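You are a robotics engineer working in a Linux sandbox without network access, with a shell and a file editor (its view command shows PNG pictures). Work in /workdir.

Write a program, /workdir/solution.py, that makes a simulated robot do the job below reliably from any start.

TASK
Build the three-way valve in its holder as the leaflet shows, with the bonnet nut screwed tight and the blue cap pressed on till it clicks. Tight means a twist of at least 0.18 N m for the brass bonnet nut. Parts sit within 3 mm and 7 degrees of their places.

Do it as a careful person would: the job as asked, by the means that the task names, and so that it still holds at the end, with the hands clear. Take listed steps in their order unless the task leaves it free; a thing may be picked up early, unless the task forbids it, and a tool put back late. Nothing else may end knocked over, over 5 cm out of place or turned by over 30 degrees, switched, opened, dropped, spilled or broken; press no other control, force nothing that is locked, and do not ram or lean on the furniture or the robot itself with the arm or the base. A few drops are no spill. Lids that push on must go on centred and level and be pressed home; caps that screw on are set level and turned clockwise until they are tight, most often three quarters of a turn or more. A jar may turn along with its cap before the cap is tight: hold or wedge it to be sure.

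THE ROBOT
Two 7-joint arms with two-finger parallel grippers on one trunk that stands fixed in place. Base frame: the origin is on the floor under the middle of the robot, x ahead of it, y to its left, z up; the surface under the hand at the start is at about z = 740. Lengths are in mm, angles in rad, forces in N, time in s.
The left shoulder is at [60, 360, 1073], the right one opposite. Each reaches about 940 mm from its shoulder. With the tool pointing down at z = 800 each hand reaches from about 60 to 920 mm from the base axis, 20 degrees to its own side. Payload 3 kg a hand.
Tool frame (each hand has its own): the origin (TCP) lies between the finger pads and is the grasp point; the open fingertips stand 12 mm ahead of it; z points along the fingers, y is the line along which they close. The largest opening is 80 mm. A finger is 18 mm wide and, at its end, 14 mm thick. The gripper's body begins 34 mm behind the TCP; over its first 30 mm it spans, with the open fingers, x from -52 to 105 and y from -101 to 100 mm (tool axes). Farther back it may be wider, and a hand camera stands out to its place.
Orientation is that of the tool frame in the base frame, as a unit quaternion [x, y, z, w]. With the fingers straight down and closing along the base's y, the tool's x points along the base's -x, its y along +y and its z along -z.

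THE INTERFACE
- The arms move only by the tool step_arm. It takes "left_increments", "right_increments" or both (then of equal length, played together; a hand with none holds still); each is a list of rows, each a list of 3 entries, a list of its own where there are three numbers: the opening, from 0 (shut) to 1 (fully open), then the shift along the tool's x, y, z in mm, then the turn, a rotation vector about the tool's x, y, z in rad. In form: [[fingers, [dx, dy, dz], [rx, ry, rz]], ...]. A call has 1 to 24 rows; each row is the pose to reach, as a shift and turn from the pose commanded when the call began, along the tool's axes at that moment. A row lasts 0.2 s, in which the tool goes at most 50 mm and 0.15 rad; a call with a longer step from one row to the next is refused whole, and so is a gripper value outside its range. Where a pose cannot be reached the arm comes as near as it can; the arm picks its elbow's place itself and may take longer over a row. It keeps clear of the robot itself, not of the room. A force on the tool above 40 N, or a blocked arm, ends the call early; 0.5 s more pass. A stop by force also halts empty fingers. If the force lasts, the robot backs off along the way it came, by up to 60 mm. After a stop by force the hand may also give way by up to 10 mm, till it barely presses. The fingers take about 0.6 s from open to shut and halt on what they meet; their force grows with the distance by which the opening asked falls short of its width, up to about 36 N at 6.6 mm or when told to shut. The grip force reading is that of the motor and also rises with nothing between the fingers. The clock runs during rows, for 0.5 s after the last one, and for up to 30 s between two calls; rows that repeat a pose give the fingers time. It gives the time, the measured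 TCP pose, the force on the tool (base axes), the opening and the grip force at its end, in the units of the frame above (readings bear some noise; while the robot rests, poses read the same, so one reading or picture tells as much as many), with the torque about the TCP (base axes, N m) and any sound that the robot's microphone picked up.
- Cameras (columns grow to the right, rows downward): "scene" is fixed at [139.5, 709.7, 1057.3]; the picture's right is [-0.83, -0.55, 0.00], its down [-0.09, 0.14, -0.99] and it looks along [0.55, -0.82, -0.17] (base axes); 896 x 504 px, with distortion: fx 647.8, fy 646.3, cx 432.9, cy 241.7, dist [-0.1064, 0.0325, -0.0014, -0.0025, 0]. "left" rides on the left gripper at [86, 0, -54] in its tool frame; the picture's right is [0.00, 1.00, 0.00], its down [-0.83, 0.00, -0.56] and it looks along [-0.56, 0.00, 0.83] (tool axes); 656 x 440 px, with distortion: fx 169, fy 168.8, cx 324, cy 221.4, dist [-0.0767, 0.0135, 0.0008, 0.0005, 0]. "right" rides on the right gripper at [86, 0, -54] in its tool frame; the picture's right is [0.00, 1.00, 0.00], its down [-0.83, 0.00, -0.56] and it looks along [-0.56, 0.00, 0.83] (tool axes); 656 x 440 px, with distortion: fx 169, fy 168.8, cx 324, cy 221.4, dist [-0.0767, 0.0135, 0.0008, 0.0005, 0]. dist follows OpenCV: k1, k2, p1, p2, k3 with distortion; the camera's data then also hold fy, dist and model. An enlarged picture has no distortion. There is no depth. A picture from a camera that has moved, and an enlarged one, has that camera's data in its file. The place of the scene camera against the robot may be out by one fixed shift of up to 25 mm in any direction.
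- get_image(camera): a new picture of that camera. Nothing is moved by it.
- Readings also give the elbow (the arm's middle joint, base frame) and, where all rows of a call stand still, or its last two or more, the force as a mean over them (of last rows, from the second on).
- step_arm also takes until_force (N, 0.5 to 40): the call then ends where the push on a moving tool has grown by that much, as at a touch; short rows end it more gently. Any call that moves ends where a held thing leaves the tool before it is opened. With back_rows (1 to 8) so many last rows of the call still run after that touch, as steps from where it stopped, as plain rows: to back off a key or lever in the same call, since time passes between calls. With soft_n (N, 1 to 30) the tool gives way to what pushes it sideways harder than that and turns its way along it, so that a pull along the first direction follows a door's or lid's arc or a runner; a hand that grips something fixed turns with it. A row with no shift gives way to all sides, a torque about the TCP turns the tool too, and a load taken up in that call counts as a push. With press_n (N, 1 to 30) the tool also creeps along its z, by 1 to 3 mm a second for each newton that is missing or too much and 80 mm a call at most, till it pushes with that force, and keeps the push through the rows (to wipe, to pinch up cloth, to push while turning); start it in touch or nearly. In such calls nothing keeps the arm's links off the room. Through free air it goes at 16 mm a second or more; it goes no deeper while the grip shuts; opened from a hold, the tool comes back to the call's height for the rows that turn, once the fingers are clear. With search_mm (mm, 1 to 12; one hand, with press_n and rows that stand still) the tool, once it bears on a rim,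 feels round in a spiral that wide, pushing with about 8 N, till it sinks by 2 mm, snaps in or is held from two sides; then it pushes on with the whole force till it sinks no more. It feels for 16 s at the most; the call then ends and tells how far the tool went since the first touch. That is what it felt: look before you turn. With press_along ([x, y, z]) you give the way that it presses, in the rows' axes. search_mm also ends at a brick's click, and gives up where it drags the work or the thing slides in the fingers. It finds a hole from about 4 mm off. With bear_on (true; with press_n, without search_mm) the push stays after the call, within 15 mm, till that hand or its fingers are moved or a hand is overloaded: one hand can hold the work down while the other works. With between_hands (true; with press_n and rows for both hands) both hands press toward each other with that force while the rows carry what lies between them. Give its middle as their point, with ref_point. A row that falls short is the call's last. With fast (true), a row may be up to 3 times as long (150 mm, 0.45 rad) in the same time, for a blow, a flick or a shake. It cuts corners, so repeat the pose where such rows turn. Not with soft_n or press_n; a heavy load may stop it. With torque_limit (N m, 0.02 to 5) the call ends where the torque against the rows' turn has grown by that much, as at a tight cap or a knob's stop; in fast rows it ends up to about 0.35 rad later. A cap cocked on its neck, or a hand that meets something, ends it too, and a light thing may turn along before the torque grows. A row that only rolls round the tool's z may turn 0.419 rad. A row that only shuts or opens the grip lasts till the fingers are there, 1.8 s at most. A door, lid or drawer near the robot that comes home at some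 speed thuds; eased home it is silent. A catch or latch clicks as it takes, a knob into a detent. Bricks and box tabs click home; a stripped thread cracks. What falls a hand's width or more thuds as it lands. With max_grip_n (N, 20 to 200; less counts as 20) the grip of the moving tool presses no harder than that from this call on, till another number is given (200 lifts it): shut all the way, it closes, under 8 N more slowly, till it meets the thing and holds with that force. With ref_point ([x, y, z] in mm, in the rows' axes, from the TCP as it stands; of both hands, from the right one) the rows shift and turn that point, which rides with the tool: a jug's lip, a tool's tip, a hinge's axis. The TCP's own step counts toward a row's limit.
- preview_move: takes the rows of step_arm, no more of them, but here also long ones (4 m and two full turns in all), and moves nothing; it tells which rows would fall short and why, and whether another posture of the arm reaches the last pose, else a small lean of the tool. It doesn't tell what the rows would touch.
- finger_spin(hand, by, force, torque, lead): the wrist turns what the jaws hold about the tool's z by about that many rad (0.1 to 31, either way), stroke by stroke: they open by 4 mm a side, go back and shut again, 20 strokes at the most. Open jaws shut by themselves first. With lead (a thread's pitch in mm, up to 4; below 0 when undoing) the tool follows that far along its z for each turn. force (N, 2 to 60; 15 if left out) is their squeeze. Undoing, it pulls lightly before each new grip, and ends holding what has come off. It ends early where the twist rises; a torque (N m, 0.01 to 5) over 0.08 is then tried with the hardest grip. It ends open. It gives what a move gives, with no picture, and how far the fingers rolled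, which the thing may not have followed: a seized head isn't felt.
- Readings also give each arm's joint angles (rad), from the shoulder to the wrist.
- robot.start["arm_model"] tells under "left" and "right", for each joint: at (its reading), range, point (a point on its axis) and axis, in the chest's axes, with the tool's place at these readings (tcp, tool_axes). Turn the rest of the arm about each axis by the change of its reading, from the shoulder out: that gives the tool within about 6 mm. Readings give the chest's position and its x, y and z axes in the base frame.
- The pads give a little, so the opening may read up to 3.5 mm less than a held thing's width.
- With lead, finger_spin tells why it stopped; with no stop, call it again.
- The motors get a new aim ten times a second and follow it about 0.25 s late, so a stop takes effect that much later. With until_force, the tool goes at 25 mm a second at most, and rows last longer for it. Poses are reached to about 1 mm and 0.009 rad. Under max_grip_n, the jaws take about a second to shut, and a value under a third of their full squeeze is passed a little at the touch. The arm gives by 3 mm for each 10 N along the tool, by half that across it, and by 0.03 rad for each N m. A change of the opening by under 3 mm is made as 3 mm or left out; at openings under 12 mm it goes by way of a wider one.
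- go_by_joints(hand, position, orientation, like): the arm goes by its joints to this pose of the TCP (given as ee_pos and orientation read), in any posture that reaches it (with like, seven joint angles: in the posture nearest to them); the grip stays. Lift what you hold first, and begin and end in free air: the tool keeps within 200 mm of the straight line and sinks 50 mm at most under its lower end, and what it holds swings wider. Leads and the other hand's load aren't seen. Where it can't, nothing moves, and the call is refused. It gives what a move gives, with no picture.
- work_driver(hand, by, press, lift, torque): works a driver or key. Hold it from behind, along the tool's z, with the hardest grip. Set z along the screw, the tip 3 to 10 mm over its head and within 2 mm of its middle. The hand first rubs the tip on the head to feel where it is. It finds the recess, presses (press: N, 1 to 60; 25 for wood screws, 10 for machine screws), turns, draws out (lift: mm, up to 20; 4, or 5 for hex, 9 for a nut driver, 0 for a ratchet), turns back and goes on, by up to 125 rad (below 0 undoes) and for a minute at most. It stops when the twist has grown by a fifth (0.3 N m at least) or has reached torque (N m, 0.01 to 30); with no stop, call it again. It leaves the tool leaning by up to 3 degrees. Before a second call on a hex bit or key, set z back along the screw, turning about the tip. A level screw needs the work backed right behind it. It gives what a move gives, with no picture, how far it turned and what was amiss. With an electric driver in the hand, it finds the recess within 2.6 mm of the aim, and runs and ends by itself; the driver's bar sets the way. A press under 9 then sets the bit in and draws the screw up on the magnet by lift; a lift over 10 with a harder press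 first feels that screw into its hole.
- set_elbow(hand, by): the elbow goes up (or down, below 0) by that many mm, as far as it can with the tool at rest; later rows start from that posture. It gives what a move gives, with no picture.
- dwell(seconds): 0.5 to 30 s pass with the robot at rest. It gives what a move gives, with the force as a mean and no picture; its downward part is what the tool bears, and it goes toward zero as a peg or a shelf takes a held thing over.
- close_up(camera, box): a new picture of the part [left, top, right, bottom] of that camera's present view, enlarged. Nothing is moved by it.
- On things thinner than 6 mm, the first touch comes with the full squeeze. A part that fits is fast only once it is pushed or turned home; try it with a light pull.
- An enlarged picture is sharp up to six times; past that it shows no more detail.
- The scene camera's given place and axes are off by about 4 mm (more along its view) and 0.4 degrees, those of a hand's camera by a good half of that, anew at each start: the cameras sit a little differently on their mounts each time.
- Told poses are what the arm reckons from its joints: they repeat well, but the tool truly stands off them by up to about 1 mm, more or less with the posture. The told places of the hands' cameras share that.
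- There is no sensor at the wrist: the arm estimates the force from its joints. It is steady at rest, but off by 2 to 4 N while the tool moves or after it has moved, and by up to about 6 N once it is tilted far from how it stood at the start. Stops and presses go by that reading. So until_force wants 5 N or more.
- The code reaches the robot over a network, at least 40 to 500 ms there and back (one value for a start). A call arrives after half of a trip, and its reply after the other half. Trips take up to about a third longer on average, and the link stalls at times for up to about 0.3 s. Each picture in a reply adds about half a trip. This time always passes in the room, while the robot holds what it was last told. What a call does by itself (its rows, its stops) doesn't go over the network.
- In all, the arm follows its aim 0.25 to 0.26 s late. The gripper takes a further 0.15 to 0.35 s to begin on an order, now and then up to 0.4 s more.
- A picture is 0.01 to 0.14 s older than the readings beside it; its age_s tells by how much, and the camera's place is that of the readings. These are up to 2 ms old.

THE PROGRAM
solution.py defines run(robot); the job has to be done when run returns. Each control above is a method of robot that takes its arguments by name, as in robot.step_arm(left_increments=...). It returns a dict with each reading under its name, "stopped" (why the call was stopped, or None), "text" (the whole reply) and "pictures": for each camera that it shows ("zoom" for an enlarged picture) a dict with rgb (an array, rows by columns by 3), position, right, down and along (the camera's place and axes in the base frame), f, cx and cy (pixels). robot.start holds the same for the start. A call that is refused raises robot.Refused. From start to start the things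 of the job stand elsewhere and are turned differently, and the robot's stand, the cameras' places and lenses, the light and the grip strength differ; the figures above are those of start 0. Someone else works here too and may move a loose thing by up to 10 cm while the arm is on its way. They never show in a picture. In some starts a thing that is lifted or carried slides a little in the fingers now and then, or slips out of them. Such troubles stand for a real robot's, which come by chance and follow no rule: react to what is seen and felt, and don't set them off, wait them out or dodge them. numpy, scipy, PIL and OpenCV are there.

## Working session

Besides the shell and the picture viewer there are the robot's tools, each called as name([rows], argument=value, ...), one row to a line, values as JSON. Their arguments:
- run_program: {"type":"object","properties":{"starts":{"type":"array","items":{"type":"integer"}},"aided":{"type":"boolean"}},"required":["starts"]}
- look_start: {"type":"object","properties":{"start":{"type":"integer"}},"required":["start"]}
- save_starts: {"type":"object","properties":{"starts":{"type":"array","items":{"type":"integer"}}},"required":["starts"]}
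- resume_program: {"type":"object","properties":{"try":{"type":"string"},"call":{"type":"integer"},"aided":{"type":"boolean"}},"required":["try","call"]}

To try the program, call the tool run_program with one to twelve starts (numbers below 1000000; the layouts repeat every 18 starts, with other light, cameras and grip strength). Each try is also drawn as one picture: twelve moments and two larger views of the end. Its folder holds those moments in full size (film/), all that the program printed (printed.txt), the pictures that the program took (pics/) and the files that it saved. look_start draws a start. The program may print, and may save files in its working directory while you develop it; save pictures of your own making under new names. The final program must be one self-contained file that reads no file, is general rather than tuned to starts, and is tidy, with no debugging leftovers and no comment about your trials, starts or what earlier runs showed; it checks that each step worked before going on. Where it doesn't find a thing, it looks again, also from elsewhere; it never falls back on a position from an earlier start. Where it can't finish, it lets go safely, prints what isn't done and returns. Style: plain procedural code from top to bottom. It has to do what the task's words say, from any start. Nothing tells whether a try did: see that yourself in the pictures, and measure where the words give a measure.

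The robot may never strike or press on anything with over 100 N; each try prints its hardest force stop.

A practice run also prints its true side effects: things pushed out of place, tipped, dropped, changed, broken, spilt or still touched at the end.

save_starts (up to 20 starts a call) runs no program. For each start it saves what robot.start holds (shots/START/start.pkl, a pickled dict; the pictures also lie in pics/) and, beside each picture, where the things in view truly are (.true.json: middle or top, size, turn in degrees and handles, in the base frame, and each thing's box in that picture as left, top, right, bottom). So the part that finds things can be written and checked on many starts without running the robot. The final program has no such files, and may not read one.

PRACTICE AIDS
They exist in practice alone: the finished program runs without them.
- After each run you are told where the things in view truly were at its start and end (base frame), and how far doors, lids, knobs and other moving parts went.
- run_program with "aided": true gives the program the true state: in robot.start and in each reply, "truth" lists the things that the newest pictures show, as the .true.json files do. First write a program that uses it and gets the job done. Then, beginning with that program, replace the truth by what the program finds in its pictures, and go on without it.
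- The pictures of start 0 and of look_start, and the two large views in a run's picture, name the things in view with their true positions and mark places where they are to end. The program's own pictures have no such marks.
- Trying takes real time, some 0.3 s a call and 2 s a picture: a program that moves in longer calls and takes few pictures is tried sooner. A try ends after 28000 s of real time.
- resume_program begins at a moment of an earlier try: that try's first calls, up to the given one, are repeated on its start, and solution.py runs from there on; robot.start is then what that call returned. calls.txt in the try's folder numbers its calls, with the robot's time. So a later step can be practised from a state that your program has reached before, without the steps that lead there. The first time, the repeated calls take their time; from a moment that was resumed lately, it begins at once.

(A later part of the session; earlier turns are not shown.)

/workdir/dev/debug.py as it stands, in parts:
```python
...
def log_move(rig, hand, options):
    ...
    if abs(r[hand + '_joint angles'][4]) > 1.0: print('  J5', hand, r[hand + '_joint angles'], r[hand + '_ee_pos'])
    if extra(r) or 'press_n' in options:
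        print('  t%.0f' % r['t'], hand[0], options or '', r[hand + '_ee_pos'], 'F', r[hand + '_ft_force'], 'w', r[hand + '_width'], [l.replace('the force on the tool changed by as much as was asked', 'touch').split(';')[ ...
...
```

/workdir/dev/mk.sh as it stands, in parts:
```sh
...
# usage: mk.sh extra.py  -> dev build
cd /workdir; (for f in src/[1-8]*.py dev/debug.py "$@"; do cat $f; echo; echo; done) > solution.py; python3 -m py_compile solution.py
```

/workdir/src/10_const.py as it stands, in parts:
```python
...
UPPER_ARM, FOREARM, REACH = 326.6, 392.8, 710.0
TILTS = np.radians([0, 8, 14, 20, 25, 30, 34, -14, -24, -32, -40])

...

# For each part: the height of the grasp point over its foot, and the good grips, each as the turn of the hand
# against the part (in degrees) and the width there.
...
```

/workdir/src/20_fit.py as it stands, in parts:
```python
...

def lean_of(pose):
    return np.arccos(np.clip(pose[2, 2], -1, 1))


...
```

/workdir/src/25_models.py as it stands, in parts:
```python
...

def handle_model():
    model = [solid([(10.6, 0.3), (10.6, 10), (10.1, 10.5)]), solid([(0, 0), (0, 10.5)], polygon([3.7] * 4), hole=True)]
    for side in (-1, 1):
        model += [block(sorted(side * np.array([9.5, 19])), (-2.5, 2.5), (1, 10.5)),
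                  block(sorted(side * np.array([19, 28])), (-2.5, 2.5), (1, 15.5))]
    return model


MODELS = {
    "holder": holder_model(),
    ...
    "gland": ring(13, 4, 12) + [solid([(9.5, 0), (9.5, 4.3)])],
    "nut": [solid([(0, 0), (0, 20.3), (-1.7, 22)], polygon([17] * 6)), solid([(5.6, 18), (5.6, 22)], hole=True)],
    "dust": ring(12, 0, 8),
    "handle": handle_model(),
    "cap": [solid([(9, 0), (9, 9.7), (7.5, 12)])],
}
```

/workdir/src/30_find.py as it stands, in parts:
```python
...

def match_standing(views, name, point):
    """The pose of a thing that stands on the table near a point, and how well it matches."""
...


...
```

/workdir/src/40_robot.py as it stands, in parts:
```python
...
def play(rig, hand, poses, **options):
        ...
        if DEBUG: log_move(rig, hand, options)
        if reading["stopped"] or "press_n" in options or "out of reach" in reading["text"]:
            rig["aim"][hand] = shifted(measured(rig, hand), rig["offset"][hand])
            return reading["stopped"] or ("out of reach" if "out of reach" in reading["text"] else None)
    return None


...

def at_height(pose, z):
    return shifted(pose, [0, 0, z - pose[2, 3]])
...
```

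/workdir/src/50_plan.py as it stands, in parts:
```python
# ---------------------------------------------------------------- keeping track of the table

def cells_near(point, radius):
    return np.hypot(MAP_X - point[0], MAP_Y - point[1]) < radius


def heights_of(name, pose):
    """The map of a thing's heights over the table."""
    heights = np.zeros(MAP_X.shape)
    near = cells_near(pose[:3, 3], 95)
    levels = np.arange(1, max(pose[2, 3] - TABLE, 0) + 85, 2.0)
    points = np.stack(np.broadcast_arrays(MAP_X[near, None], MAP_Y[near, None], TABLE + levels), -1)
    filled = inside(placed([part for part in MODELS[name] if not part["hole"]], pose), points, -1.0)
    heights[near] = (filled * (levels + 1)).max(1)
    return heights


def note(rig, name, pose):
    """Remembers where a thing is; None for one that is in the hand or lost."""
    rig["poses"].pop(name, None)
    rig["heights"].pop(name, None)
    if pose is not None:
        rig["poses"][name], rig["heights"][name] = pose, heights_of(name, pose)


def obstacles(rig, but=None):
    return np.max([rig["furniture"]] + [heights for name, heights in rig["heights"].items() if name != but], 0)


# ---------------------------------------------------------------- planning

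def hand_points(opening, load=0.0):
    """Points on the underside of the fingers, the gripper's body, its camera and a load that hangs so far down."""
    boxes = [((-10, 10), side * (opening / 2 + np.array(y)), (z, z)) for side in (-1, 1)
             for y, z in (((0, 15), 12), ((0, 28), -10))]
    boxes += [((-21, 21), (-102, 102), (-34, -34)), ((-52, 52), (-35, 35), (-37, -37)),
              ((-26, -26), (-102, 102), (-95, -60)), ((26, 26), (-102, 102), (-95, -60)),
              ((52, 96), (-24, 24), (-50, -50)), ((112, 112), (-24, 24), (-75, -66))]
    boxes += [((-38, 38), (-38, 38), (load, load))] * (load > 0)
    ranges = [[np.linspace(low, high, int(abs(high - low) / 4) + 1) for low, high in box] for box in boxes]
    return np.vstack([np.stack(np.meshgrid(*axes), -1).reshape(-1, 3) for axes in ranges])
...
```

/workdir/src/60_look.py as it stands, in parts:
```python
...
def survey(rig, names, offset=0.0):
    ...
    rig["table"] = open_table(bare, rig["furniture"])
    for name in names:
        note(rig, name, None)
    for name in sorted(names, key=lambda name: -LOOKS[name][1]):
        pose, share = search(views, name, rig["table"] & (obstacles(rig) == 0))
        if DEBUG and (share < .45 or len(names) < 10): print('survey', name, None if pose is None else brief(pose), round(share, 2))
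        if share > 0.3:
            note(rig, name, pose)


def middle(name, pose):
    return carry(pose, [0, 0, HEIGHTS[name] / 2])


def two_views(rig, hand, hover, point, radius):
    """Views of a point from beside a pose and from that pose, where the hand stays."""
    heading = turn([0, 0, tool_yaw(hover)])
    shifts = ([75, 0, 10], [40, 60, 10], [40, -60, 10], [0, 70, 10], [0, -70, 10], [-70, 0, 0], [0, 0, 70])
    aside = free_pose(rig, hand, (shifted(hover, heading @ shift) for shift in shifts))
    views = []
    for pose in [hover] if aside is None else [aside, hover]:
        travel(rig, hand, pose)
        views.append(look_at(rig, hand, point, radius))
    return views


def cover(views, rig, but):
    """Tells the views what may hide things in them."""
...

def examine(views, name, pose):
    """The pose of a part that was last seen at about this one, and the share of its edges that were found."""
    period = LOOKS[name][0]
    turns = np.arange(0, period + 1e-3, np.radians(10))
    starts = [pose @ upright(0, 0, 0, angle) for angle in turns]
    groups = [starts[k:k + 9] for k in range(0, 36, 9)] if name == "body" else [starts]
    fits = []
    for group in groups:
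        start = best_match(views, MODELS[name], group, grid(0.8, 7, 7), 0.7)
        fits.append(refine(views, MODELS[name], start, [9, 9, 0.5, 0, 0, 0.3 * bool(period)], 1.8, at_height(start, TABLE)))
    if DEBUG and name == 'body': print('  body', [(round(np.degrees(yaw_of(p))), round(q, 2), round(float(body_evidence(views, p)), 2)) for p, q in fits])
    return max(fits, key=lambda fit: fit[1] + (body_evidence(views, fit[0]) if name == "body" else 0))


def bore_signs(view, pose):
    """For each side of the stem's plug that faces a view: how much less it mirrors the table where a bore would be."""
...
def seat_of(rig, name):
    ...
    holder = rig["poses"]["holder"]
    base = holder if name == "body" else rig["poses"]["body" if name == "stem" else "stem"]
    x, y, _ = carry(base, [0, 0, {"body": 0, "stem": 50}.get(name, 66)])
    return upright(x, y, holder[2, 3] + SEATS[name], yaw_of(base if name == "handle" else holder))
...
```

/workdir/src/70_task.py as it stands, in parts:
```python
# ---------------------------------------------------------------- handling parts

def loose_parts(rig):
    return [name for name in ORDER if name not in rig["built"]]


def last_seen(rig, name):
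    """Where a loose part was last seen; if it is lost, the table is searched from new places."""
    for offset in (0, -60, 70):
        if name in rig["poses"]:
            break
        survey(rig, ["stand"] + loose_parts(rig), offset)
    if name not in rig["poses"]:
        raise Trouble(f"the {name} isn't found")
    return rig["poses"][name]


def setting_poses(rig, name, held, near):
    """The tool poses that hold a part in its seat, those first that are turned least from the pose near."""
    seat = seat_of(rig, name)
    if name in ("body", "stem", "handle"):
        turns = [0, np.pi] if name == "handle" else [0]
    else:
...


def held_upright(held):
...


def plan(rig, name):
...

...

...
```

View /tmp/a.png

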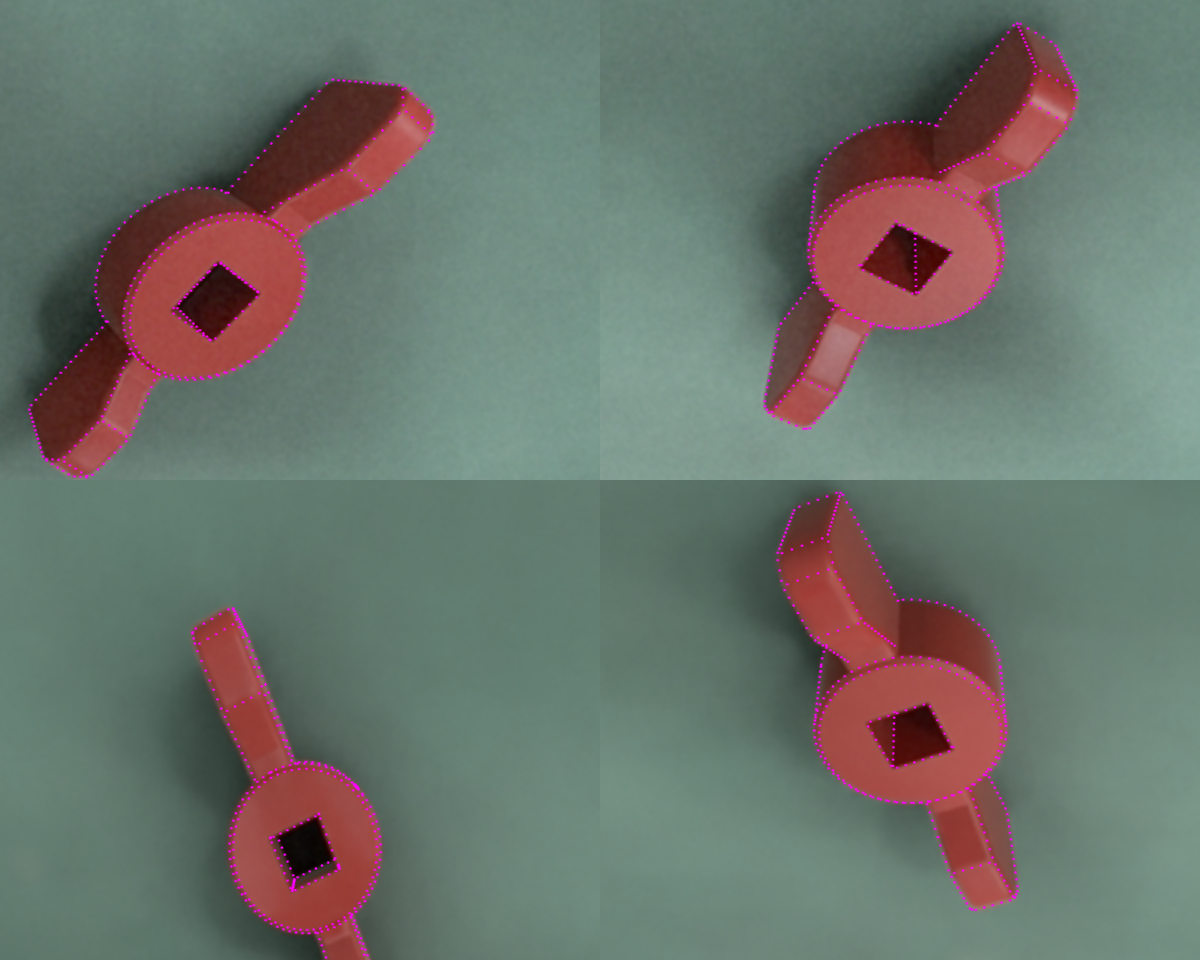

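```bash
cd /workdir; cp -r src src_v1; python3 - <<'E'
def sub(p,a,b,c=1):
    s=open(p).read();assert a in s,(p,a);open(p,'w').write(s.replace(a,b,c))
def cut(p,a,b,new):
    s=open(p).read();i=s.index(a);j=s.index(b,i) if b else len(s);open(p,'w').write(s[:i]+new+s[j:])
p='src/10_const.py'
sub(p,'TILTS = np.radians([0, 8, 14, 20, 25, 30, 34, -14, -24, -32, -40])','TILTS = np.radians([0, 8, 14, 20, 25, 30, 34, -14, -24, -32, -40, -49])')
cut(p,'# For each part: the height of the grasp',None,'''# For each part: the height over its foot that the pads' ends grip, and the good grips, each as the turn of the
# hand against the part (in degrees) and the width there.
GRIPS = {
    "body": (35.0, [(angle, 28.0) for angle in range(30, 360, 60)]),
    "stem": (59.5, [(angle, 7.0) for angle in range(0, 360, 90)]),
    "packing": (7.0, [(angle, 19.2) for angle in range(0, 360, 10)]),
    "gland": (8.5, [(angle, 26.0) for angle in range(0, 360, 10)]),
    "nut": (13.0, [(angle, 34.0) for angle in range(30, 360, 60)]),
    "dust": (5.2, [(angle, 24.0) for angle in range(0, 360, 10)]),
    "handle": (5.2, [(end + angle, 22.0) for end in (0, 180) for angle in range(-33, 34, 11)] + [(90, 56.0), (270, 56.0)]),
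    "cap": (5.2, [(angle, 18.0) for angle in range(0, 360, 10)]),
}

# For each part that lies on its side: the height and the width for gripping it.
LYING_GRIPS = {"body": (42, 28), "stem": (42, 10), "packing": (4, 19.2), "gland": (8, 26), "nut": (11, 39),
               "dust": (4, 24), "handle": (10, 55), "cap": (5, 18)}

# The ways in which a part can rest other than upright: its turn about its axis and how far it is tipped, in degrees.
TUMBLES = {"body": [(-90, 90)], "stem": [(0, 95), (45, 95)], "packing": [(0, 90)], "gland": [(0, 180), (0, 90)],
           "nut": [(0, 180), (0, 90)], "dust": [(0, 90)], "cap": [(0, 180), (0, 90)],
           "handle": [(0, 180), (90, 158), (72, 90), (108, 90)]}

# The height of each part's foot over the holder's when it is in its place, and the part's own height.
SEATS = {"body": 30.8, "stem": 47.6, "packing": 71.3, "gland": 79, "nut": 72.8, "dust": 95, "handle": 103, "cap": 115.6}
HEIGHTS = {"holder": 30, "stand": 14, "body": 51, "stem": 76, "packing": 8, "gland": 12, "nut": 22, "dust": 8,
           "handle": 16, "cap": 12}
NUT_TWIST = 0.4
''')
p='src/20_fit.py'
sub(p,'''def lean_of(pose):''','''def heading_of(vector):
    return np.arctan2(vector[1], vector[0])


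def angle_between(one, other):
    return Rotation.from_matrix(one[:3, :3] @ other[:3, :3].T).magnitude()


def lean_of(pose):''')
p='src/25_models.py'
cut(p,'def handle_model','MODELS = {','''def handle_model():
    wing = [plate([(9, 0.3), (26.5, 0.3), (28.2, 12.5), (26.2, 15.7), (19, 15.7), (9, 8.4)], 5.4)]
    hub = [solid([(11, 0.3), (11, 11.4), (10.4, 12)]), solid([(0, 0), (0, 12)], polygon([3.8] * 4), hole=True)]
    return hub + wing + placed(wing, upright(0, 0, 0, np.pi))


''')
sub(p,'''polygon([17] * 6)), solid([(5.6, 18), (5.6, 22)], hole=True)],''','''polygon([17] * 6)),
            solid([(14.4, 0), (14.4, 18)], hole=True), solid([(5.6, 17), (5.6, 22)], hole=True)],''')
sub(p,'''"cap": [solid([(9, 0), (9, 9.7), (7.5, 12)])],
}''','''"cap": [solid([(9, 0), (9, 9.7), (7.5, 12)]), solid([(3, 0), (3, 9)], hole=True)],
}
OUTLINES = {name: np.vstack([carry(part["pose"], solid_edges(part, np.array([0, 0, 999]), 1.5)[0]) for part in model])
            for name, model in MODELS.items()}


def middle(name, pose):
    return carry(pose, [0, 0, HEIGHTS[name] / 2])


def rest_poses(name, tumble, point):
    """The poses of a thing that rests in one way with its middle over a point, at all turns that differ."""
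    spin, tip = np.radians(tumble)
    pose = pose_of(axes=turn([0, tip, 0]) @ turn([0, 0, spin]))
    pose[:3, 3] = -middle(name, pose) * [1, 1, 0] - [0, 0, carry(pose, OUTLINES[name])[:, 2].min() if tip else 0]
    period = LOOKS[name][0] if tumble[1] % 180 == 0 else 2 * np.pi
    return [upright(*point, yaw) @ pose for yaw in np.arange(0, max(period - 1e-3, 1e-3), np.radians(10))]''')
p='src/30_find.py'
cut(p,'def match_standing',None,'''def match_resting(views, name, poses, span, tolerance):
    """The best fit of a thing that rests within a span (mm) of one of these poses, and the share of edges found."""
    start = best_match(views, MODELS[name], poses, grid(tolerance, span, span), tolerance)
    level = abs(start[2, 2]) > 0.999
    rocking = 0 if level else 0.06
    spread = [9, 9, 0.5, rocking, rocking, 0.3 * (len(poses) > 1)]
    return refine(views, MODELS[name], start, spread, 2.3 * tolerance)


def search(views, name, allowed):
    """The best match of a thing in these views, as a pose and its quality."""
    radius = LOOKS[name][1]
    peaks = [point for point, _ in colour_peaks(views, name, allowed, 6)]
    best = None, 0.0
    for tumbles in ([(0, 0)], TUMBLES.get(name, [])):
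        for point in peaks:
            near = showing(views, point + [0, 0, LOOKS[name][2]])
            for tumble in tumbles if near else []:
                span = 30 if name == "stem" and tumble[1] else min(3 + 0.45 * radius, 14)
                pose, share = match_resting(near, name, rest_poses(name, tumble, point), span, 0.6 + max(radius, span) / 30)
                if DEBUG and share < .45: print('   ', name, tumble, point[:2], pose[:3, 3].round(1), round(share, 2))
                if share > best[1]:
                    best = pose, share
            if best[1] > 0.45:
                return best
    return best
''')
p='src/40_robot.py'
sub(p,'''        if reading["stopped"] or "press_n" in options or "out of reach" in reading["text"]:
            rig["aim"][hand] = shifted(measured(rig, hand), rig["offset"][hand])
            return reading["stopped"] or ("out of reach" if "out of reach" in reading["text"] else None)
    return None''','''        stopped = reading["stopped"] or ("out of reach" if "out of reach" in reading["text"] else None)
        if stopped or "press_n" in options:
            rig["aim"][hand] = shifted(measured(rig, hand), rig["offset"][hand])
        if rig["held"][hand] and (width(rig, hand) < 2 or "left the tool" in reading["text"]):
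            name, rig["held"][hand] = rig["held"][hand][0], None
            raise Trouble(f"the {name} has slipped out of the hand")
        if stopped:
            return stopped
    return None''')
sub(p,'''def at_height(''','''def raise_elbow(rig, hand):
    """Keeps the forearm of a tilted hand off the table."""
    if rig["aim"][hand][2, 2] > -0.95:
        rig["reading"] = rig["robot"].set_elbow(hand=hand, by=120)
        if DEBUG: print('  elbow', rig['reading'][hand + '_joint angles'], (measured(rig, hand) - rig['aim'][hand])[:3, 3].round(1), extra(rig['reading']))


def at_height(''')
open('src/50_plan.py','w').write('''# ---------------------------------------------------------------- keeping track of the table

def cells_near(point, radius):
    return np.hypot(MAP_X - point[0], MAP_Y - point[1]) < radius


def cells_under(points):
    cells = np.round((points[..., :2] - [MAP_X[0, 0], MAP_Y[0, 0]]) / CELL).astype(int)
    return tuple(np.clip(cells, 0, np.array(MAP_X.shape) - 1).T)


def heights_of(name, pose):
    """The map of a thing's heights over the table."""
    heights = np.zeros(MAP_X.shape)
    near = cells_near(pose[:3, 3], 95)
    levels = np.arange(1, top_of(name, pose) - TABLE + 3, 2.0)
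    points = np.stack(np.broadcast_arrays(MAP_X[near, None], MAP_Y[near, None], TABLE + levels), -1)
    filled = inside(placed([part for part in MODELS[name] if not part["hole"]], pose), points, -1.0)
    heights[near] = (filled * (levels + 1)).max(1)
    return heights


def top_of(name, pose):
    return carry(pose, OUTLINES[name])[:, 2].max()


def note(rig, name, pose):
    """Remembers where a thing is; None for one that is in the hand or lost."""
    rig["poses"].pop(name, None)
    rig["heights"].pop(name, None)
    if pose is not None:
        rig["poses"][name], rig["heights"][name] = pose, heights_of(name, pose)


def obstacles(rig, but=None):
    return np.max([rig["furniture"]] + [heights for name, heights in rig["heights"].items() if name != but], 0)


# ---------------------------------------------------------------- planning

def hand_points(opening):
    """Points on the underside of the fingers, the gripper's body and its camera, in the tool frame."""
    boxes = [((-9, 9), side * (opening / 2 + np.array(y)), (z, z)) for side in (-1, 1)
             for y, z in (((0, 15), 12), ((0, 28), -10))]
    boxes += [((-21, 21), (-102, 102), (-34, -34)), ((-50, 50), (-35, 35), (-40, -40)),
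              ((-26, -26), (-102, 102), (-95, -60)), ((26, 26), (-102, 102), (-95, -60)),
              ((52, 96), (-24, 24), (-50, -50)), ((112, 112), (-24, 24), (-75, -66))]
    ranges = [[np.linspace(low, high, int(abs(high - low) / 4) + 1) for low, high in box] for box in boxes]
    return np.vstack([np.stack(np.meshgrid(*axes), -1).reshape(-1, 3) for axes in ranges])


def loaded_points(rig, hand):
    """The points of a hand as it is now, and of what it holds."""
    points = hand_points(max(rig["opening"][hand], width(rig, hand)))
    if rig["held"][hand] is None:
        return points
    name, held = rig["held"][hand]
    return np.vstack([points, carry(held, OUTLINES[name])])


def with_wrist(hand, pose, points):
    """A hand's points at a pose, and points under the wrist, which comes low when the hand is tilted."""
    discs = ((carry(pose, [0, 0, -170]), 50, 45), (shoulder(hand) + wrist(hand, pose), 90, 62))
    return np.vstack([carry(pose, points)] + [centre + grid(6, r, r) - [0, 0, drop] for centre, r, drop in discs])


def margins(heights):
    """The obstacles grown by more and more, each with the margin that this gives."""
    return [(margin, ndimage.maximum_filter(heights, 2 * int(margin / CELL) + 1)) for margin in (2, 6, 12, 20)]


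def clearance(grown, points):
    """By about how many mm these points keep off the obstacles."""
    cells, kept = cells_under(points), 0
    for margin, heights in grown:
        below = heights[cells]
        if (points[:, 2] - TABLE < below + np.where(below > 0, 3 + margin / 4, 0.3)).any():
            break
        kept = margin
    return kept


def within_reach(hand, pose):
    inward = -unit(wrist(hand, pose) * [1, 1, 0])
    return shifted(pose, 1.1 * max(stretch(hand, pose) - REACH, 0) * inward)


def travel(rig, hand, target):
    """Goes to a pose through free air, over whatever is in the way. A load is carried low."""
    start = rig["aim"][hand]
    poses = [within_reach(hand, pose) for pose in [start] + path(hand, start, target, 25)]
    along = np.linspace(0, np.linalg.norm((target - start)[:2, 3]), len(poses))
    loaded = rig["held"][hand] is not None
    least = 28 if loaded or along[-1] < 130 else 100
    floor = TABLE + np.maximum(ndimage.maximum_filter(obstacles(rig), 17) + 12, least)
    points = loaded_points(rig, hand)
    heights = np.array([pose[2, 3] for pose in poses])
    needed = heights + [(floor[cells_under(spots)] - spots[:, 2]).max()
                        for spots in (with_wrist(hand, pose, points) for pose in poses)]
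    if loaded:
        heights[1:-1] = heights.min()
    heights = (np.maximum(heights, needed) - 1.5 * np.abs(along - along[:, None])).max(1)
    move(rig, hand, *map(at_height, poses, heights), target)


def park(rig, hand):
    home = tool_pose([420, 400 * SIDE[hand], 1000], 0)
    if np.linalg.norm((rig["aim"][hand] - home)[:3, 3]) > 20:
        travel(rig, hand, home)


def take_turn(rig, hand):
    """Gets the other arm out of the way."""
    park(rig, HANDS[hand == "left"])


def free_pose(rig, hand, poses):
    """The first of these poses that a hand reaches with room to spare, or None."""
    grown, points = margins(obstacles(rig)), loaded_points(rig, hand)
    return next((pose for pose in poses
                 if reachable(hand, pose) and clearance(grown, with_wrist(hand, pose, points)) >= 12), None)


def grasp_poses(name, pose):
    """Tool poses for gripping a part as it rests, each with the part's width there."""
    if abs(pose[2, 2]) > 0.7:
        (height, grips), heading = GRIPS[name], heading_of(pose[:, 0])
    else:
        (height, size), heading = LYING_GRIPS[name], heading_of(pose[:, 2])
        grips = [(0, size), (180, size)]
    ground = carry(pose, OUTLINES[name])[:, 2].min()
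    for tilt in TILTS:
        for angle, size in grips:
            grasp = tool_pose(carry(pose, [0, 0, height]), heading + np.radians(angle), tilt) @ pose_of([0, 0, -8])
            lowest = max(ground, TABLE) + 12 * np.cos(tilt) + 9 * abs(np.sin(tilt)) + 0.9
            yield at_height(grasp, max(grasp[2, 3], lowest)), size


def choose_grasp(rig, name, drawback):
    """The best way to grip a part, as hand, tool pose, width and opening, or None.

    drawback(hand, grasp) tells how badly a grasp serves later on.
    """
    options = [(drawback(hand, grasp) + abs(wrap(tool_yaw(grasp) - bearing(hand, grasp)))
                + max(stretch(hand, grasp) - 660, 0) / 15, hand, grasp, size)
               for grasp, size in grasp_poses(name, rig["poses"][name]) for hand in HANDS if reachable(hand, grasp)]
    grown = margins(obstacles(rig, name))
    best, best_cost = None, np.inf
    for base, hand, grasp, size in sorted(options, key=lambda option: option[0]):
        for spare in (22, 11) if base + 3 < best_cost else ():
            room = clearance(grown, with_wrist(hand, grasp, hand_points(size + spare)))
            cost = base + 60 / max(room, 1) + (22 - spare) / 4
            if room and cost < best_cost:
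                best, best_cost = (hand, grasp, size, size + spare), cost
    return best


def resting_goals(rig, hand):
    """Tool poses that leave a held part at rest on a free spot; those first that leave it most nearly upright."""
    name, held = rig["held"][hand]
    now, heights = rig["aim"][hand], obstacles(rig)
    tips = np.array([0] + [tip for _, tip in TUMBLES[name] if tip in (90, 95, 180)])
    ways = []
    for tilt in np.radians(np.arange(-52, 51, 2)):
        tool = tool_pose((0, 0, 0), 0, tilt)
        misses = np.abs(tips - np.degrees(lean_of(tool @ held)))
        foot, fingers = (carry(tool, points)[:, 2].min() for points in (carry(held, OUTLINES[name]), hand_points(20)))
        if misses.min() < 13 and foot - fingers < 10:
            tool = shifted(tool, -middle(name, tool @ held) * [1, 1, 0] - [0, 0, min(foot, fingers)])
            ways.append((tips[misses.argmin()] + 2 * misses.min() + max(foot - fingers, 0), tool))
    room = np.minimum(ndimage.distance_transform_edt((heights == 0) & rig["table"]) * CELL - LOOKS[name][1],
                      0.5 * ndimage.distance_transform_edt(heights < 40) * CELL)[::10, ::10].ravel()
    spots = np.stack([MAP_X[::10, ::10].ravel(), MAP_Y[::10, ::10].ravel()], 1)
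    outward = spots - shoulder(hand)[:2]
    for _, tool in sorted(ways, key=lambda way: way[0]):
        lying = abs((tool @ held)[2, 2]) < 0.7
        off = np.abs(np.linalg.norm(outward, axis=1) - (470 if lying else 580)) - (70 if lying else 180)
        cost = np.linalg.norm(spots - now[:2, 3], axis=1) + 12 * np.maximum(65 - room, 0) + 20 * np.maximum(off, 0)
        for spot in [spot for spot in np.argsort(cost)[:300] if room[spot] > 25]:
            if lying:
                yaws = [heading_of(outward[spot]) - heading_of((tool @ held)[:, 2])]
            else:
                yaws = tool_yaw(now) + np.radians([0, 30, -30, 60, -60, 120, -120, 180])
            for yaw in yaws:
                yield upright(*spots[spot], TABLE, yaw) @ tool
''')
p='src/60_look.py'
cut(p,'    for name in names:\n        note(rig, name, None)','def cover(','''    for name in names:
        note(rig, name, None)
    for name in sorted(names, key=lambda name: -LOOKS[name][1]):
        pose, share = search(views, name, rig["table"] & (obstacles(rig) == 0) & ~rig["mistaken"].get(name, np.False_))
        if DEBUG and (share < .45): print('survey', name, None if pose is None else brief(pose), round(share, 2))
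        if share > 0.3:
            note(rig, name, pose)


def two_views(rig, hand, hover, point, radius):
    """Views of a point from beside a pose and from that pose, where the hand stays."""
    heading = turn([0, 0, tool_yaw(hover)])
    shifts = ([75, 0, 10], [40, 60, 10], [40, -60, 10], [0, 70, 10], [0, -70, 10], [-70, 0, 0])
    asides = [shifted(hover, heading @ shift) for shift in shifts]
    if rig["held"][hand]:
        asides.sort(key=lambda pose: np.linalg.norm((pose - rig["aim"][hand])[:3, 3]))
    aside = free_pose(rig, hand, asides + [shifted(hover, [0, 0, 70])])
    views = []
    for pose in [hover] if aside is None else [aside, hover]:
        travel(rig, hand, pose)
        views.append(look_at(rig, hand, point, radius))
    return views


''')
cut(p,'def examine(','def bore_signs','''def examine(views, name, pose):
    """The pose of a part that was last seen at about this one, and the share of its edges that were found."""
    point = np.append(middle(name, pose)[:2], TABLE)
    fits = []
    for tumble in [(0, 0)] + TUMBLES[name]:
        poses = rest_poses(name, tumble, point)
        for group in [poses[k:k + 9] for k in range(0, 36, 9)] if name == "body" else [poses]:
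            seen, share = match_resting(views, name, group, 9, 0.8)
            fits.append((share + (body_evidence(views, seen) if name == "body" else 0) + 0.05 * (tumble[1] == 0), seen, share))
    if DEBUG: print('  rests', [(round(np.degrees(lean_of(p))), round(float(q), 2)) for q, p, _ in fits])
    return max(fits, key=lambda fit: fit[0])[1:]


''')
sub(p,'''    base = holder if name == "body" else rig["poses"]["body" if name == "stem" else "stem"]
    x, y, _ = carry(base, [0, 0, {"body": 0, "stem": 50}.get(name, 66)])''','''    base = rig["poses"][(["holder"] + rig["built"][:2])[-1]]
    x, y, _ = carry(base, [0, 0, 55])''')
open('src/70_task.py','w').write('''# ---------------------------------------------------------------- handling parts

def loose_parts(rig):
    return [name for name in ORDER if name not in rig["built"]]


def on_valve(rig, name):
    """Whether a part was last seen upright on the valve's axis."""
    pose = rig["poses"].get(name)
    return pose is not None and lean_of(pose) < 0.2 and np.linalg.norm((pose - seat_of(rig, name))[:2, 3]) < 6


def find_again(rig, name):
    """Looks for a lost thing on the table and on the valve, from new places each time."""
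    for offset in (0, -60, 70):
        if name not in rig["poses"]:
            survey(rig, ["stand"] + loose_parts(rig), offset)
        if name not in rig["poses"] and name == loose_parts(rig)[0]:
            look_at_valve(rig, name)
    if name not in rig["poses"]:
        raise Trouble(f"the {name} isn't found")


def setting_poses(rig, name, held, near):
    """The tool poses that hold a part in its seat, those first that are turned least from the pose near."""
    seat = seat_of(rig, name)
    if name in ("body", "stem", "handle"):
        turns = [0, np.pi] if name == "handle" else [0]
    else:
        headings = [0, np.pi] if name == "cap" else np.radians(np.arange(0, 360, 30))
        turns = np.array(headings) - tool_yaw(np.linalg.inv(held))
    poses = [seat @ upright(0, 0, 0, angle) @ np.linalg.inv(held) for angle in turns]
    return sorted(poses, key=lambda pose: abs(wrap(tool_yaw(pose) - tool_yaw(near))))


def serves(rig, hand, name, grasp):
    """Whether a part that is taken in this grasp can go straight to its seat."""
    held = np.linalg.inv(grasp) @ rig["poses"][name]
    if held[2, 2] > -0.998 or name == "handle" and abs(held[1, 0]) > 0.7:
        return False
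    return any(reachable(hand, goal) for goal in setting_poses(rig, name, held, grasp))


def plan(rig, name, like=None):
    """The grip for a part: one that takes it to its seat if there is one, else one for setting it down better.

    With like, only grips close to that one count.
    """
    pose = rig["poses"][name]

    def drawback(hand, grasp):
        held = np.linalg.inv(grasp) @ pose
        if like and (hand != like[0] or angle_between(grasp, like[1]) > 0.25):
            return np.inf
        if lean_of(pose) > 0.3:
            return 30 * min(lean_of(tool_pose((0, 0, 0), 0, tilt) @ held) for tilt in TILTS)
        awkward = 8 * abs(held[1, 0]) * (name == "handle") + 4 * np.arccos(min(-grasp[2, 2], 1)) + 2 * (held[0, 2] > 0.1)
        return awkward + 40 * (not serves(rig, hand, name, grasp))

    return choose_grasp(rig, name, drawback)


def approach(rig, name):
    """Brings a hand over a part and measures the part from there. Returns the grip for taking it."""
    for _ in range(5):
        pose, grip = rig["poses"][name], plan(rig, name)
        if grip is None:
            break
        hand, grasp = grip[:2]
        take_turn(rig, hand)
        rig["opening"][hand] = 80.0
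        if DEBUG: rig['tag'] = (name, 'table')
        hover = at_height(grasp, max(grasp[2, 3] + 45, top_of(name, pose) + 35))
        views = two_views(rig, hand, hover, middle(name, pose), max(LOOKS[name][1], HEIGHTS[name] / 2) + 30)
        seen, share = examine(views, name, pose)
        if DEBUG: print('t%.0f' % rig['reading']['t'], name, hand, 'direct' if serves(rig, hand, name, grasp) else 'FETCH', 'tilt %.0f' % np.degrees(np.arccos(min(1, -grasp[2, 2]))), 'yaw %.0f' % np.degrees(tool_yaw(grasp)), 'table', brief(seen), round(share, 2))
        if share < 0.42:
            break
        if name == "stem" and rig["stem known"]:
            seen = seen @ upright(0, 0, 0, np.pi / 2 * np.round(wrap(yaw_of(pose) - yaw_of(seen)) / (np.pi / 2)))
        direct = serves(rig, hand, name, grasp)
        note(rig, name, seen)
        if name == "stem" and direct and lean_of(seen) < 0.1 and not rig["stem known"]:
            if DEBUG: rig['tag'] = (name, 'bores')
            turn_stem_right(rig, hand)
            rig["stem known"] = True
            continue
        grip = plan(rig, name, grip)
        if grip and serves(rig, hand, name, grip[1]) == direct and abs(lean_of(seen) - lean_of(pose)) < 0.4:
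            return grip
    rig["mistaken"][name] = cells_near(middle(name, rig["poses"][name]), 25) | rig["mistaken"].get(name, False)
    note(rig, name, None)
    raise Trouble(f"the {name} can't be seen or got at where it was thought to be")


def take(rig, name, hand, grasp, size, opening):
    """Grips a part from above."""
    pose = rig["poses"][name]
    rig["opening"][hand] = opening
    move(rig, hand, at_height(grasp, rig["aim"][hand][2, 3]), settle=4)
    raise_elbow(rig, hand)
    note(rig, name, None)
    if feel(rig, hand, grasp, 7, 4) and rig["aim"][hand][2, 3] > grasp[2, 3] + 2:
        raise Trouble(f"the fingers met something on their way to the {name}")
    set_opening(rig, hand, 0)
    if not 0.8 * size - 1 < width(rig, hand) < size + 1.5:
        set_opening(rig, hand, opening)
        raise Trouble(f"the fingers didn't close on the {name}")
    if DEBUG: rig['tag'] = (name, 'gripped'); rig['lifted'] = rig['reading']['t'], rig['aim'][hand][:3, 3].copy()
    held = np.linalg.inv(look_at(rig, hand, middle(name, pose), 45)["tool"]) @ pose
    rig["held"][hand] = name, shifted(held, [0, -middle(name, held)[1], 0])
    rig["mistaken"].pop(name, None)


def still_held(rig, hand):
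    """Measures the part in a hand anew."""
    name, held = rig["held"][hand]
    if DEBUG: rig['tag'] = (name, 'held')
    held, _ = measure_held(rig, hand, name, held)
    rig["held"][hand] = name, held
    return held


def lift(rig, hand, by):
    move(rig, hand, shifted(rig["aim"][hand], [0, 0, by]), step=15, settle=0)


def let_go(rig, hand):
    """Opens the fingers a little and draws the hand up."""
    rig["held"][hand] = None
    set_opening(rig, hand, min(width(rig, hand) + 12, 80))
    lift(rig, hand, 55)


def put_down(rig, hand):
    """Sets the part that a hand holds on a free spot of the table, as nearly upright as the wrist allows."""
    name, held = rig["held"][hand][0], still_held(rig, hand)
    grown, points = margins(obstacles(rig)), hand_points(width(rig, hand) + 12)
    goal = next((goal for goal in resting_goals(rig, hand) if reachable(hand, goal)
                 and clearance(grown, with_wrist(hand, shifted(goal, [0, 0, 1]), points)) >= 12), None)
    if goal is None:
        raise Trouble(f"there is no room to put the {name} down")
    if DEBUG: print('  put down', name, 'tool', goal[:3, 3].round(), 'yaw %.0f' % np.degrees(tool_yaw(goal)), 'tilt %.0f' % np.degrees(np.arccos(min(1, -goal[2, 2]))), 'part', brief(goal @ held))
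    travel(rig, hand, shifted(goal, [0, 0, 28]))
    raise_elbow(rig, hand)
    feel(rig, hand, shifted(goal, [0, 0, -8]), 5)
    pose = rig["aim"][hand] @ held
    let_go(rig, hand)
    tumble = min([(0, 0)] + TUMBLES[name], key=lambda tumble: abs(np.radians(tumble[1]) - lean_of(pose)))
    rests = rest_poses(name, tumble, np.append(middle(name, pose)[:2], TABLE))
    note(rig, name, min(rests, key=lambda rest: angle_between(rest, pose) - 9 * rest[:3, 2] @ pose[:3, 2]))
    rig["stem known"] = False


def bring_in_reach(rig, name):
    """Sets a part down anew till it stands so that a hand can take it to its seat. Returns that hand's grip."""
    for _ in range(7):
        grip = approach(rig, name)
        if serves(rig, grip[0], name, grip[1]):
            return grip
        take(rig, name, *grip)
        lift(rig, grip[0], 28)
        put_down(rig, grip[0])
    raise Trouble(f"the {name} can't be taken so that it reaches its seat")


# ---------------------------------------------------------------- building

def valve_top(rig):
    return TABLE + max([45] + [SEATS[name] + HEIGHTS[name] for name in rig["built"]])


def carry_to_valve(rig, hand, name):
    """Brings the held part over its seat. Returns the tool pose that would have it in the seat."""
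    goals = [goal for goal in setting_poses(rig, name, rig["held"][hand][1], rig["aim"][hand]) if reachable(hand, goal)]
    if not goals:
        raise Trouble(f"the {name} sits so in the hand that it can't reach its seat")
    rise = valve_top(rig) + 24 - seat_of(rig, name)[2, 3]
    if DEBUG: rig['tag'] = (name, 'valve')
    views = two_views(rig, hand, shifted(goals[0], [0, 0, rise]), rig["poses"]["holder"][:3, 3] + [0, 0, 55], 80)
    for view in views:
        view["covers"].append(placed(MODELS[name], view["tool"] @ rig["held"][hand][1]))
    measure_valve(rig, views)
    if name != "body":
        measure_built(rig, views, "body" if name == "stem" else "stem")
    return setting_poses(rig, name, still_held(rig, hand), goals[0])[0]


def lower(rig, hand, name, goal):
    """Lowers the held part onto its seat. Tells by how much it stays short of where the hand can take it."""
    end = goal[2, 3] + {"packing": 8, "nut": 5.5, "cap": 1.2}.get(name, 0)
    feel(rig, hand, at_height(goal, end - 6), 9)
    if DEBUG: print('  lowered', name, 'short %.1f' % (rig["aim"][hand][2, 3] - end), 'off', (rig['aim'][hand] - goal)[:2, 3].round(1))
    if rig["aim"][hand][2, 3] - end > 2.5:
        play(rig, hand, [rig["aim"][hand]] * 4, press_n=9, search_mm=3)
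        if DEBUG: print('  searched', name, 'short %.1f' % (rig["aim"][hand][2, 3] - end), 'off', (rig['aim'][hand] - goal)[:2, 3].round(1))
    return rig["aim"][hand][2, 3] - end


def screw_nut(rig, hand):
    """Turns the nut down till it has withstood the twist twice running."""
    rig["held"][hand] = None
    stops, axis = 0, rig["aim"][hand][:2, 3]
    for _ in range(6):
        reading = rig["reading"] = rig["robot"].finger_spin(hand=hand, by=12, force=20, torque=NUT_TWIST, lead=1.5)
        rig["aim"][hand] = shifted(measured(rig, hand), rig["offset"][hand])
        rig["opening"][hand] = width(rig, hand)
        move(rig, hand, pose_of([*axis, rig["aim"][hand][2, 3]], rig["aim"][hand][:3, :3]))
        if DEBUG: print('  spin', reading[hand + '_ee_pos'], extra(reading))
        stops = stops + 1 if "rose to the torque" in reading["text"] else 0
        if stops == 2:
            return True
    return False


def make_fast(rig, hand, name, goal):
    """Tightens the nut or clicks the cap on, and lets go of the part."""
    if name == "nut":
        rig["fast"][name] = screw_nut(rig, hand)
    if name == "cap" and "snap" not in rig["heard"]:
        feel(rig, hand, shifted(goal, [0, 0, -10]), 18, 1.2)
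    let_go(rig, hand)


def set_in(rig, name):
    """Takes a part from the table to its seat."""
    grip = bring_in_reach(rig, name)
    hand = grip[0]
    take(rig, name, *grip)
    lift(rig, hand, 28)
    for _ in range(3):
        goal = carry_to_valve(rig, hand, name)
        entry = shifted(goal, [0, 0, valve_top(rig) - seat_of(rig, name)[2, 3]])
        move(rig, hand, shifted(entry, [0, 0, 6]), step=8, settle=0)
        rig["heard"] = ""
        short = lower(rig, hand, name, goal)
        if short < 3 or name not in ("body", "stem") and rig["aim"][hand][2, 3] < entry[2, 3] - 5:
            return make_fast(rig, hand, name, goal)
        lift(rig, hand, entry[2, 3] + 24 - rig["aim"][hand][2, 3])
    raise Trouble(f"the {name} doesn't go into its seat")


def valve_stand(rig, name, height):
    """A hand and a pose for it on the valve's axis, with the fingers across the run where that is in reach."""
    seat = seat_of(rig, name)
    stands = [(hand, tool_pose([*seat[:2, 3], height], yaw_of(seat) + angle)) for hand in HANDS for angle in (0, np.pi)]
    return min(stands, key=lambda stand: not reachable(*stand) and 1e4 or np.linalg.norm(
        (rig["aim"][stand[0]] - stand[1])[:3, 3]) + 50 * angle_between(rig["aim"][stand[0]], stand[1]))


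def press_home(rig, name):
    """Presses on the cap with the shut fingertips, or on the packing with them astride the stem."""
    hand, pressing = valve_stand(rig, name, top_of(name, rig["poses"][name]) + 12)
    take_turn(rig, hand)
    rig["opening"][hand] = 0.0 if name == "cap" else 12.0
    over = at_height(pressing, max(valve_top(rig), pressing[2, 3]) + 30)
    travel(rig, hand, over)
    feel(rig, hand, shifted(pressing, [0, 0, -16]), 26 if name == "cap" else 10)
    move(rig, hand, over, step=15, settle=0)


def reseat(rig, name):
    """Grips a part that is on the valve but not home, and works it into its seat."""
    pose = rig["poses"][name]
    grip = choose_grasp(rig, name, lambda hand, grasp: 0 if serves(rig, hand, name, grasp) else np.inf)
    if grip is None:
        raise Trouble(f"no hand can get at the {name} on the valve")
    hand, grasp = grip[:2]
    take_turn(rig, hand)
    travel(rig, hand, at_height(grasp, max(valve_top(rig), grasp[2, 3]) + 35))
    take(rig, name, *grip)
    goal = setting_poses(rig, name, rig["held"][hand][1], grasp)[0]
    if name in ("body", "stem", "handle"):
        square = turn([0, 0, wrap(yaw_of(rig["poses"]["holder"]) - yaw_of(pose), LOOKS[name][0])])
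        goal[:3, :3] = square @ grasp[:3, :3]
    else:
        goal[:3, :3] = grasp[:3, :3]
    lower(rig, hand, name, goal)
    make_fast(rig, hand, name, goal)


def look_at_valve(rig, name):
    """Notes where a part is on the valve, if it is there."""
    holder = rig["poses"]["holder"]
    top = max(valve_top(rig), TABLE + SEATS[name] + HEIGHTS[name]) + 32
    hand = min(HANDS, key=lambda hand: np.linalg.norm((rig["aim"][hand] - holder)[:2, 3]))
    take_turn(rig, hand)
    rig["opening"][hand] = 80.0
    if DEBUG: rig['tag'] = (name, 'after')
    yaw = tool_yaw(rig["aim"][hand])
    stand = free_pose(rig, hand, [tool_pose([*holder[:2, 3], top], angle) for angle in (yaw, 0)])
    views = two_views(rig, hand, stand, holder[:3, 3] + [0, 0, 62], 72)
    measure_valve(rig, views)
    note(rig, name, find_on_valve(rig, views, name))


def is_home(rig, name):
    if not on_valve(rig, name):
        return False
    pose, holder = rig["poses"][name], rig["poses"]["holder"]
    turned = abs(wrap(yaw_of(pose) - yaw_of(holder), np.pi)) if name in ("body", "stem", "handle") else 0
    fast = {"nut": rig["fast"].get("nut"), "cap": "snap" in rig["heard"]}.get(name, True)
    return abs(pose[2, 3] - seat_of(rig, name)[2, 3]) < 2.5 and turned < np.radians(4) and fast


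def install(rig, name):
    """Does the next step toward having a part in its seat. Tells whether it sits there."""
    find_again(rig, name)
    if not on_valve(rig, name):
        set_in(rig, name)
    elif name in ("packing", "cap"):
        press_home(rig, name)
    else:
        reseat(rig, name)
    look_at_valve(rig, name)
    return is_home(rig, name)


def fetch(rig, name):
    """Brings a part nearer if it stands out of easy reach, while the valve isn't yet in the arm's way."""
    find_again(rig, name)
    grip = plan(rig, name)
    if grip and not serves(rig, grip[0], name, grip[1]):
        grip = approach(rig, name)
        take(rig, name, *grip)
        lift(rig, grip[0], 28)
        put_down(rig, grip[0])
    return True


def free_hands(rig):
    """Puts down what a hand still holds after a mishap."""
    for hand in HANDS:
        if rig["held"][hand]:
            put_down(rig, hand)


def persist(rig, step, name, attempts):
    """Repeats a step for a part till it tells of success."""
    for _ in range(attempts):
        try:
            free_hands(rig)
            if step(rig, name):
                return True
        except (Trouble, rig["robot"].Refused) as trouble:
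            print(f"Mishap: {trouble}.")
            rig["stem known"] = False
    return False


def build(rig):
    for hand in HANDS:
        travel(rig, hand, tool_pose([480, 210 * SIDE[hand], 1000], 0))
        calibrate(rig, hand)
    survey(rig, list(LOOKS))
    for name in ORDER[1:]:
        persist(rig, fetch, name, 3)
    for name in ORDER:
        if not persist(rig, install, name, 9):
            raise Trouble(f"the {name} could not be put in")
        note(rig, name, at_height(rig["poses"][name], seat_of(rig, name)[2, 3]))
        rig["built"].append(name)


def run(robot):
    rig = {"robot": robot, "reading": robot.start, "heard": "", "poses": {}, "heights": {}, "built": [], "fast": {},
           "furniture": np.zeros(MAP_X.shape), "mistaken": {}, "stem known": False}
    rig["aim"] = {hand: measured(rig, hand) for hand in HANDS}
    for key, value in (("mount", camera_mount()), ("offset", np.zeros(3)), ("opening", 80.0), ("held", None)):
        rig[key] = dict.fromkeys(HANDS, value)
    if DEBUG: RIG.append(rig)
    try:
        build(rig)
        print("The valve is built.")
    except Trouble as trouble:
        print(f"Not done: {trouble}. Still to go in: {', '.join(loose_parts(rig))}.")
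    for hand in HANDS:
        park(rig, hand)
''')
sub('dev/debug.py',"    if extra(r) or 'press_n' in options:","    if 'left the tool' in r['text'] or rig['held'][hand] and r[hand + '_width'] < 2: print('  SLIP', rig['held'][hand], 'after %.1f s' % (r['t'] - rig['lifted'][0]), 'moved', (np.array(r[hand + '_ee_pos']) - rig['lifted'][1]).round()) if 0 else print('  SLIP', rig['held'][hand] and rig['held'][hand][0], 'after %.1f s' % (r['t'] - rig['lifted'][0]), 'moved', (np.array(r[hand + '_ee_pos']) - rig['lifted'][1]).round())\n    if extra(r) or 'press_n' in options:")
E
cat > dev/g3.py <<'E'
from base import *
import time
for s in map(int,sys.argv[1:]):
    T=truth(s);rig=dict(poses={},heights={},built=[])
    P,rig['furniture'],rig['table']=pickle.load(open('/workdir/dev/holders.pkl','rb'))[s];note(rig,'holder',P)
    for n in ORDER+('stand',):
        if n in T: note(rig,n,true_pose(n,T[n]))
    out=[];t0=time.time()
    for n in ORDER:
        gr=plan(rig,n)
        if gr is None: out.append(f'{n}:NONE');continue
        h,g,sz,op=gr;d=serves(rig,h,n,g)
        o=f"{n}:{h[0]}{np.degrees(tool_yaw(g)):.0f}"+('' if d else f"/FETCH tilt{np.degrees(np.arccos(min(1,-g[2,2]))):.0f} w{sz:.0f} st{stretch(h,g):.0f}")+('' if op-sz>20 else '/tight')
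        if not d:
            P0=rig['poses'][n];note(rig,n,None);rig['held']={h:(n,np.linalg.inv(g)@P0)};rig['aim']={h:g}
            grown,points=margins(obstacles(rig)),hand_points(sz+12)
            goal=next((q for q in resting_goals(rig,h) if reachable(h,q) and clearance(grown,with_wrist(h,shifted(q,[0,0,1]),points))>=12),None)
            Q=goal@rig['held'][h][1];note(rig,n,Q);g2=plan(rig,n)
            o+=f"->{Q[:3,3].round().astype(int).tolist()} y{np.degrees(tool_yaw(goal)):.0f} {serves(rig,g2[0],n,g2[1])}"
        out.append(o)
    print(s,*out,'%.0fs'%(time.time()-t0),flush=True)
E
cd dev; export OMP_NUM_THREADS=1 OPENBLAS_NUM_THREADS=1; time (python3 g3.py 0 1 2 3 4 5 6 7 8 > /tmp/o1 2>&1 & python3 g3.py 9 10 11 12 13 14 15 16 17 > /tmp/o2 2>&1; wait); cat /tmp/o1 /tmp/o2
```

```text
0 body:r51 stem:l2 packing:l7 gland:r5 nut:r25 dust:r41 handle:r18/FETCH tilt34 w22 st675->[820, -370, 740] y18 True cap:r40 2s
1 body:l-35 stem:l-8 packing:l-20 gland:r27/FETCH tilt14 w26 st704->[780, -130, 740] y27 True nut:r53 dust:r63 handle:r-78 cap:l-47/FETCH tilt25 w18 st567->[640, 310, 740] y-47 True 3s
2 body:l-39 stem:l-6 packing:l-20 gland:l-49 nut:r14 dust:r15 handle:l-68 cap:r-7 1s
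3 body:r45 stem:l4/FETCH tilt20 w7 st658->[700, 50, 740] y4 True packing:r4/FETCH tilt20 w19 st665->[600, 150, 740] y4 True gland:r32 nut:r-20/FETCH tilt25 w34 st683->[780, -150, 740] y-50 True dust:r3 handle:r-16 cap:r-13 2s
4 body:l-23 stem:l-49 packing:r21/FETCH tilt20 w19 st697->[640, -150, 740] y21 True gland:r17/FETCH tilt20 w26 st654->[760, -110, 740] y17 True nut:r13 dust:r6 handle:r84 cap:r11 2s
5 body:l4/FETCH tilt25 w28 st658->[740, 30, 740] y4 True stem:l45 packing:r41 gland:r26 nut:r31 dust:r-3 handle:r73 cap:r-12 2s
6 body:r65 stem:l-11 packing:l-32 gland:l-9 nut:r63 dust:l-38 handle:r96 cap:r78 1s
7 body:l-26 stem:l-82 packing:l-64 gland:r74 nut:r51 dust:r31 handle:r-14 cap:r28 1s
8 body:r16 stem:l-12 packing:l-21 gland:l-60 nut:r-5 dust:l-15 handle:r8 cap:r41 1s
9 body:l-57 stem:l-41/FETCH tilt30 w7 st659->[800, 190, 740] y-41 True packing:r60/FETCH tilt20 w19 st665->[640, 90, 740] y60 True gland:r28/FETCH tilt20 w26 st661->[780, -150, 740] y28 True nut:l-48 dust:r19 handle:r55 cap:r-4 2s
10 body:l48 stem:r50 packing:l-58 gland:l37 nut:r31 dust:r11 handle:l-87 cap:r3 1s
11 body:l8 stem:l-70 packing:l-39 gland:r26 nut:r34 dust:l-11 handle:r-64 cap:r37 1s
12 body:l46 stem:r76 packing:l-17 gland:l-61 nut:r33 dust:l-40 handle:r-68 cap:l-24 1s
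13 body:l7 stem:r42 packing:r39 gland:l-4 nut:l-83 dust:r6 handle:l-14 cap:r46 1s
14 body:r44 stem:r6 packing:r26 gland:r76 nut:r2 dust:r-169/FETCH tilt40 w24 st693->[800, -250, 740] y131 True handle:r15 cap:r14/FETCH tilt14 w18 st704->[700, -270, 740] y14 True 2s
15 body:l-6 stem:r38 packing:l-11 gland:r22 nut:l13 dust:r2 handle:r4 cap:r-0 1s
16 body:r13 stem:l27 packing:l-1 gland:l-42 nut:r-63 dust:r-2 handle:r-32/FETCH tilt25 w22 st709->[680, -330, 740] y-32 True cap:l-70 1s
17 body:r30 stem:r96 packing:l-2 gland:l-4 nut:l-74 dust:r3 handle:r61 cap:r16 1s
real	0m17.898s
user	0m31.883s
sys	0m0.726s
```

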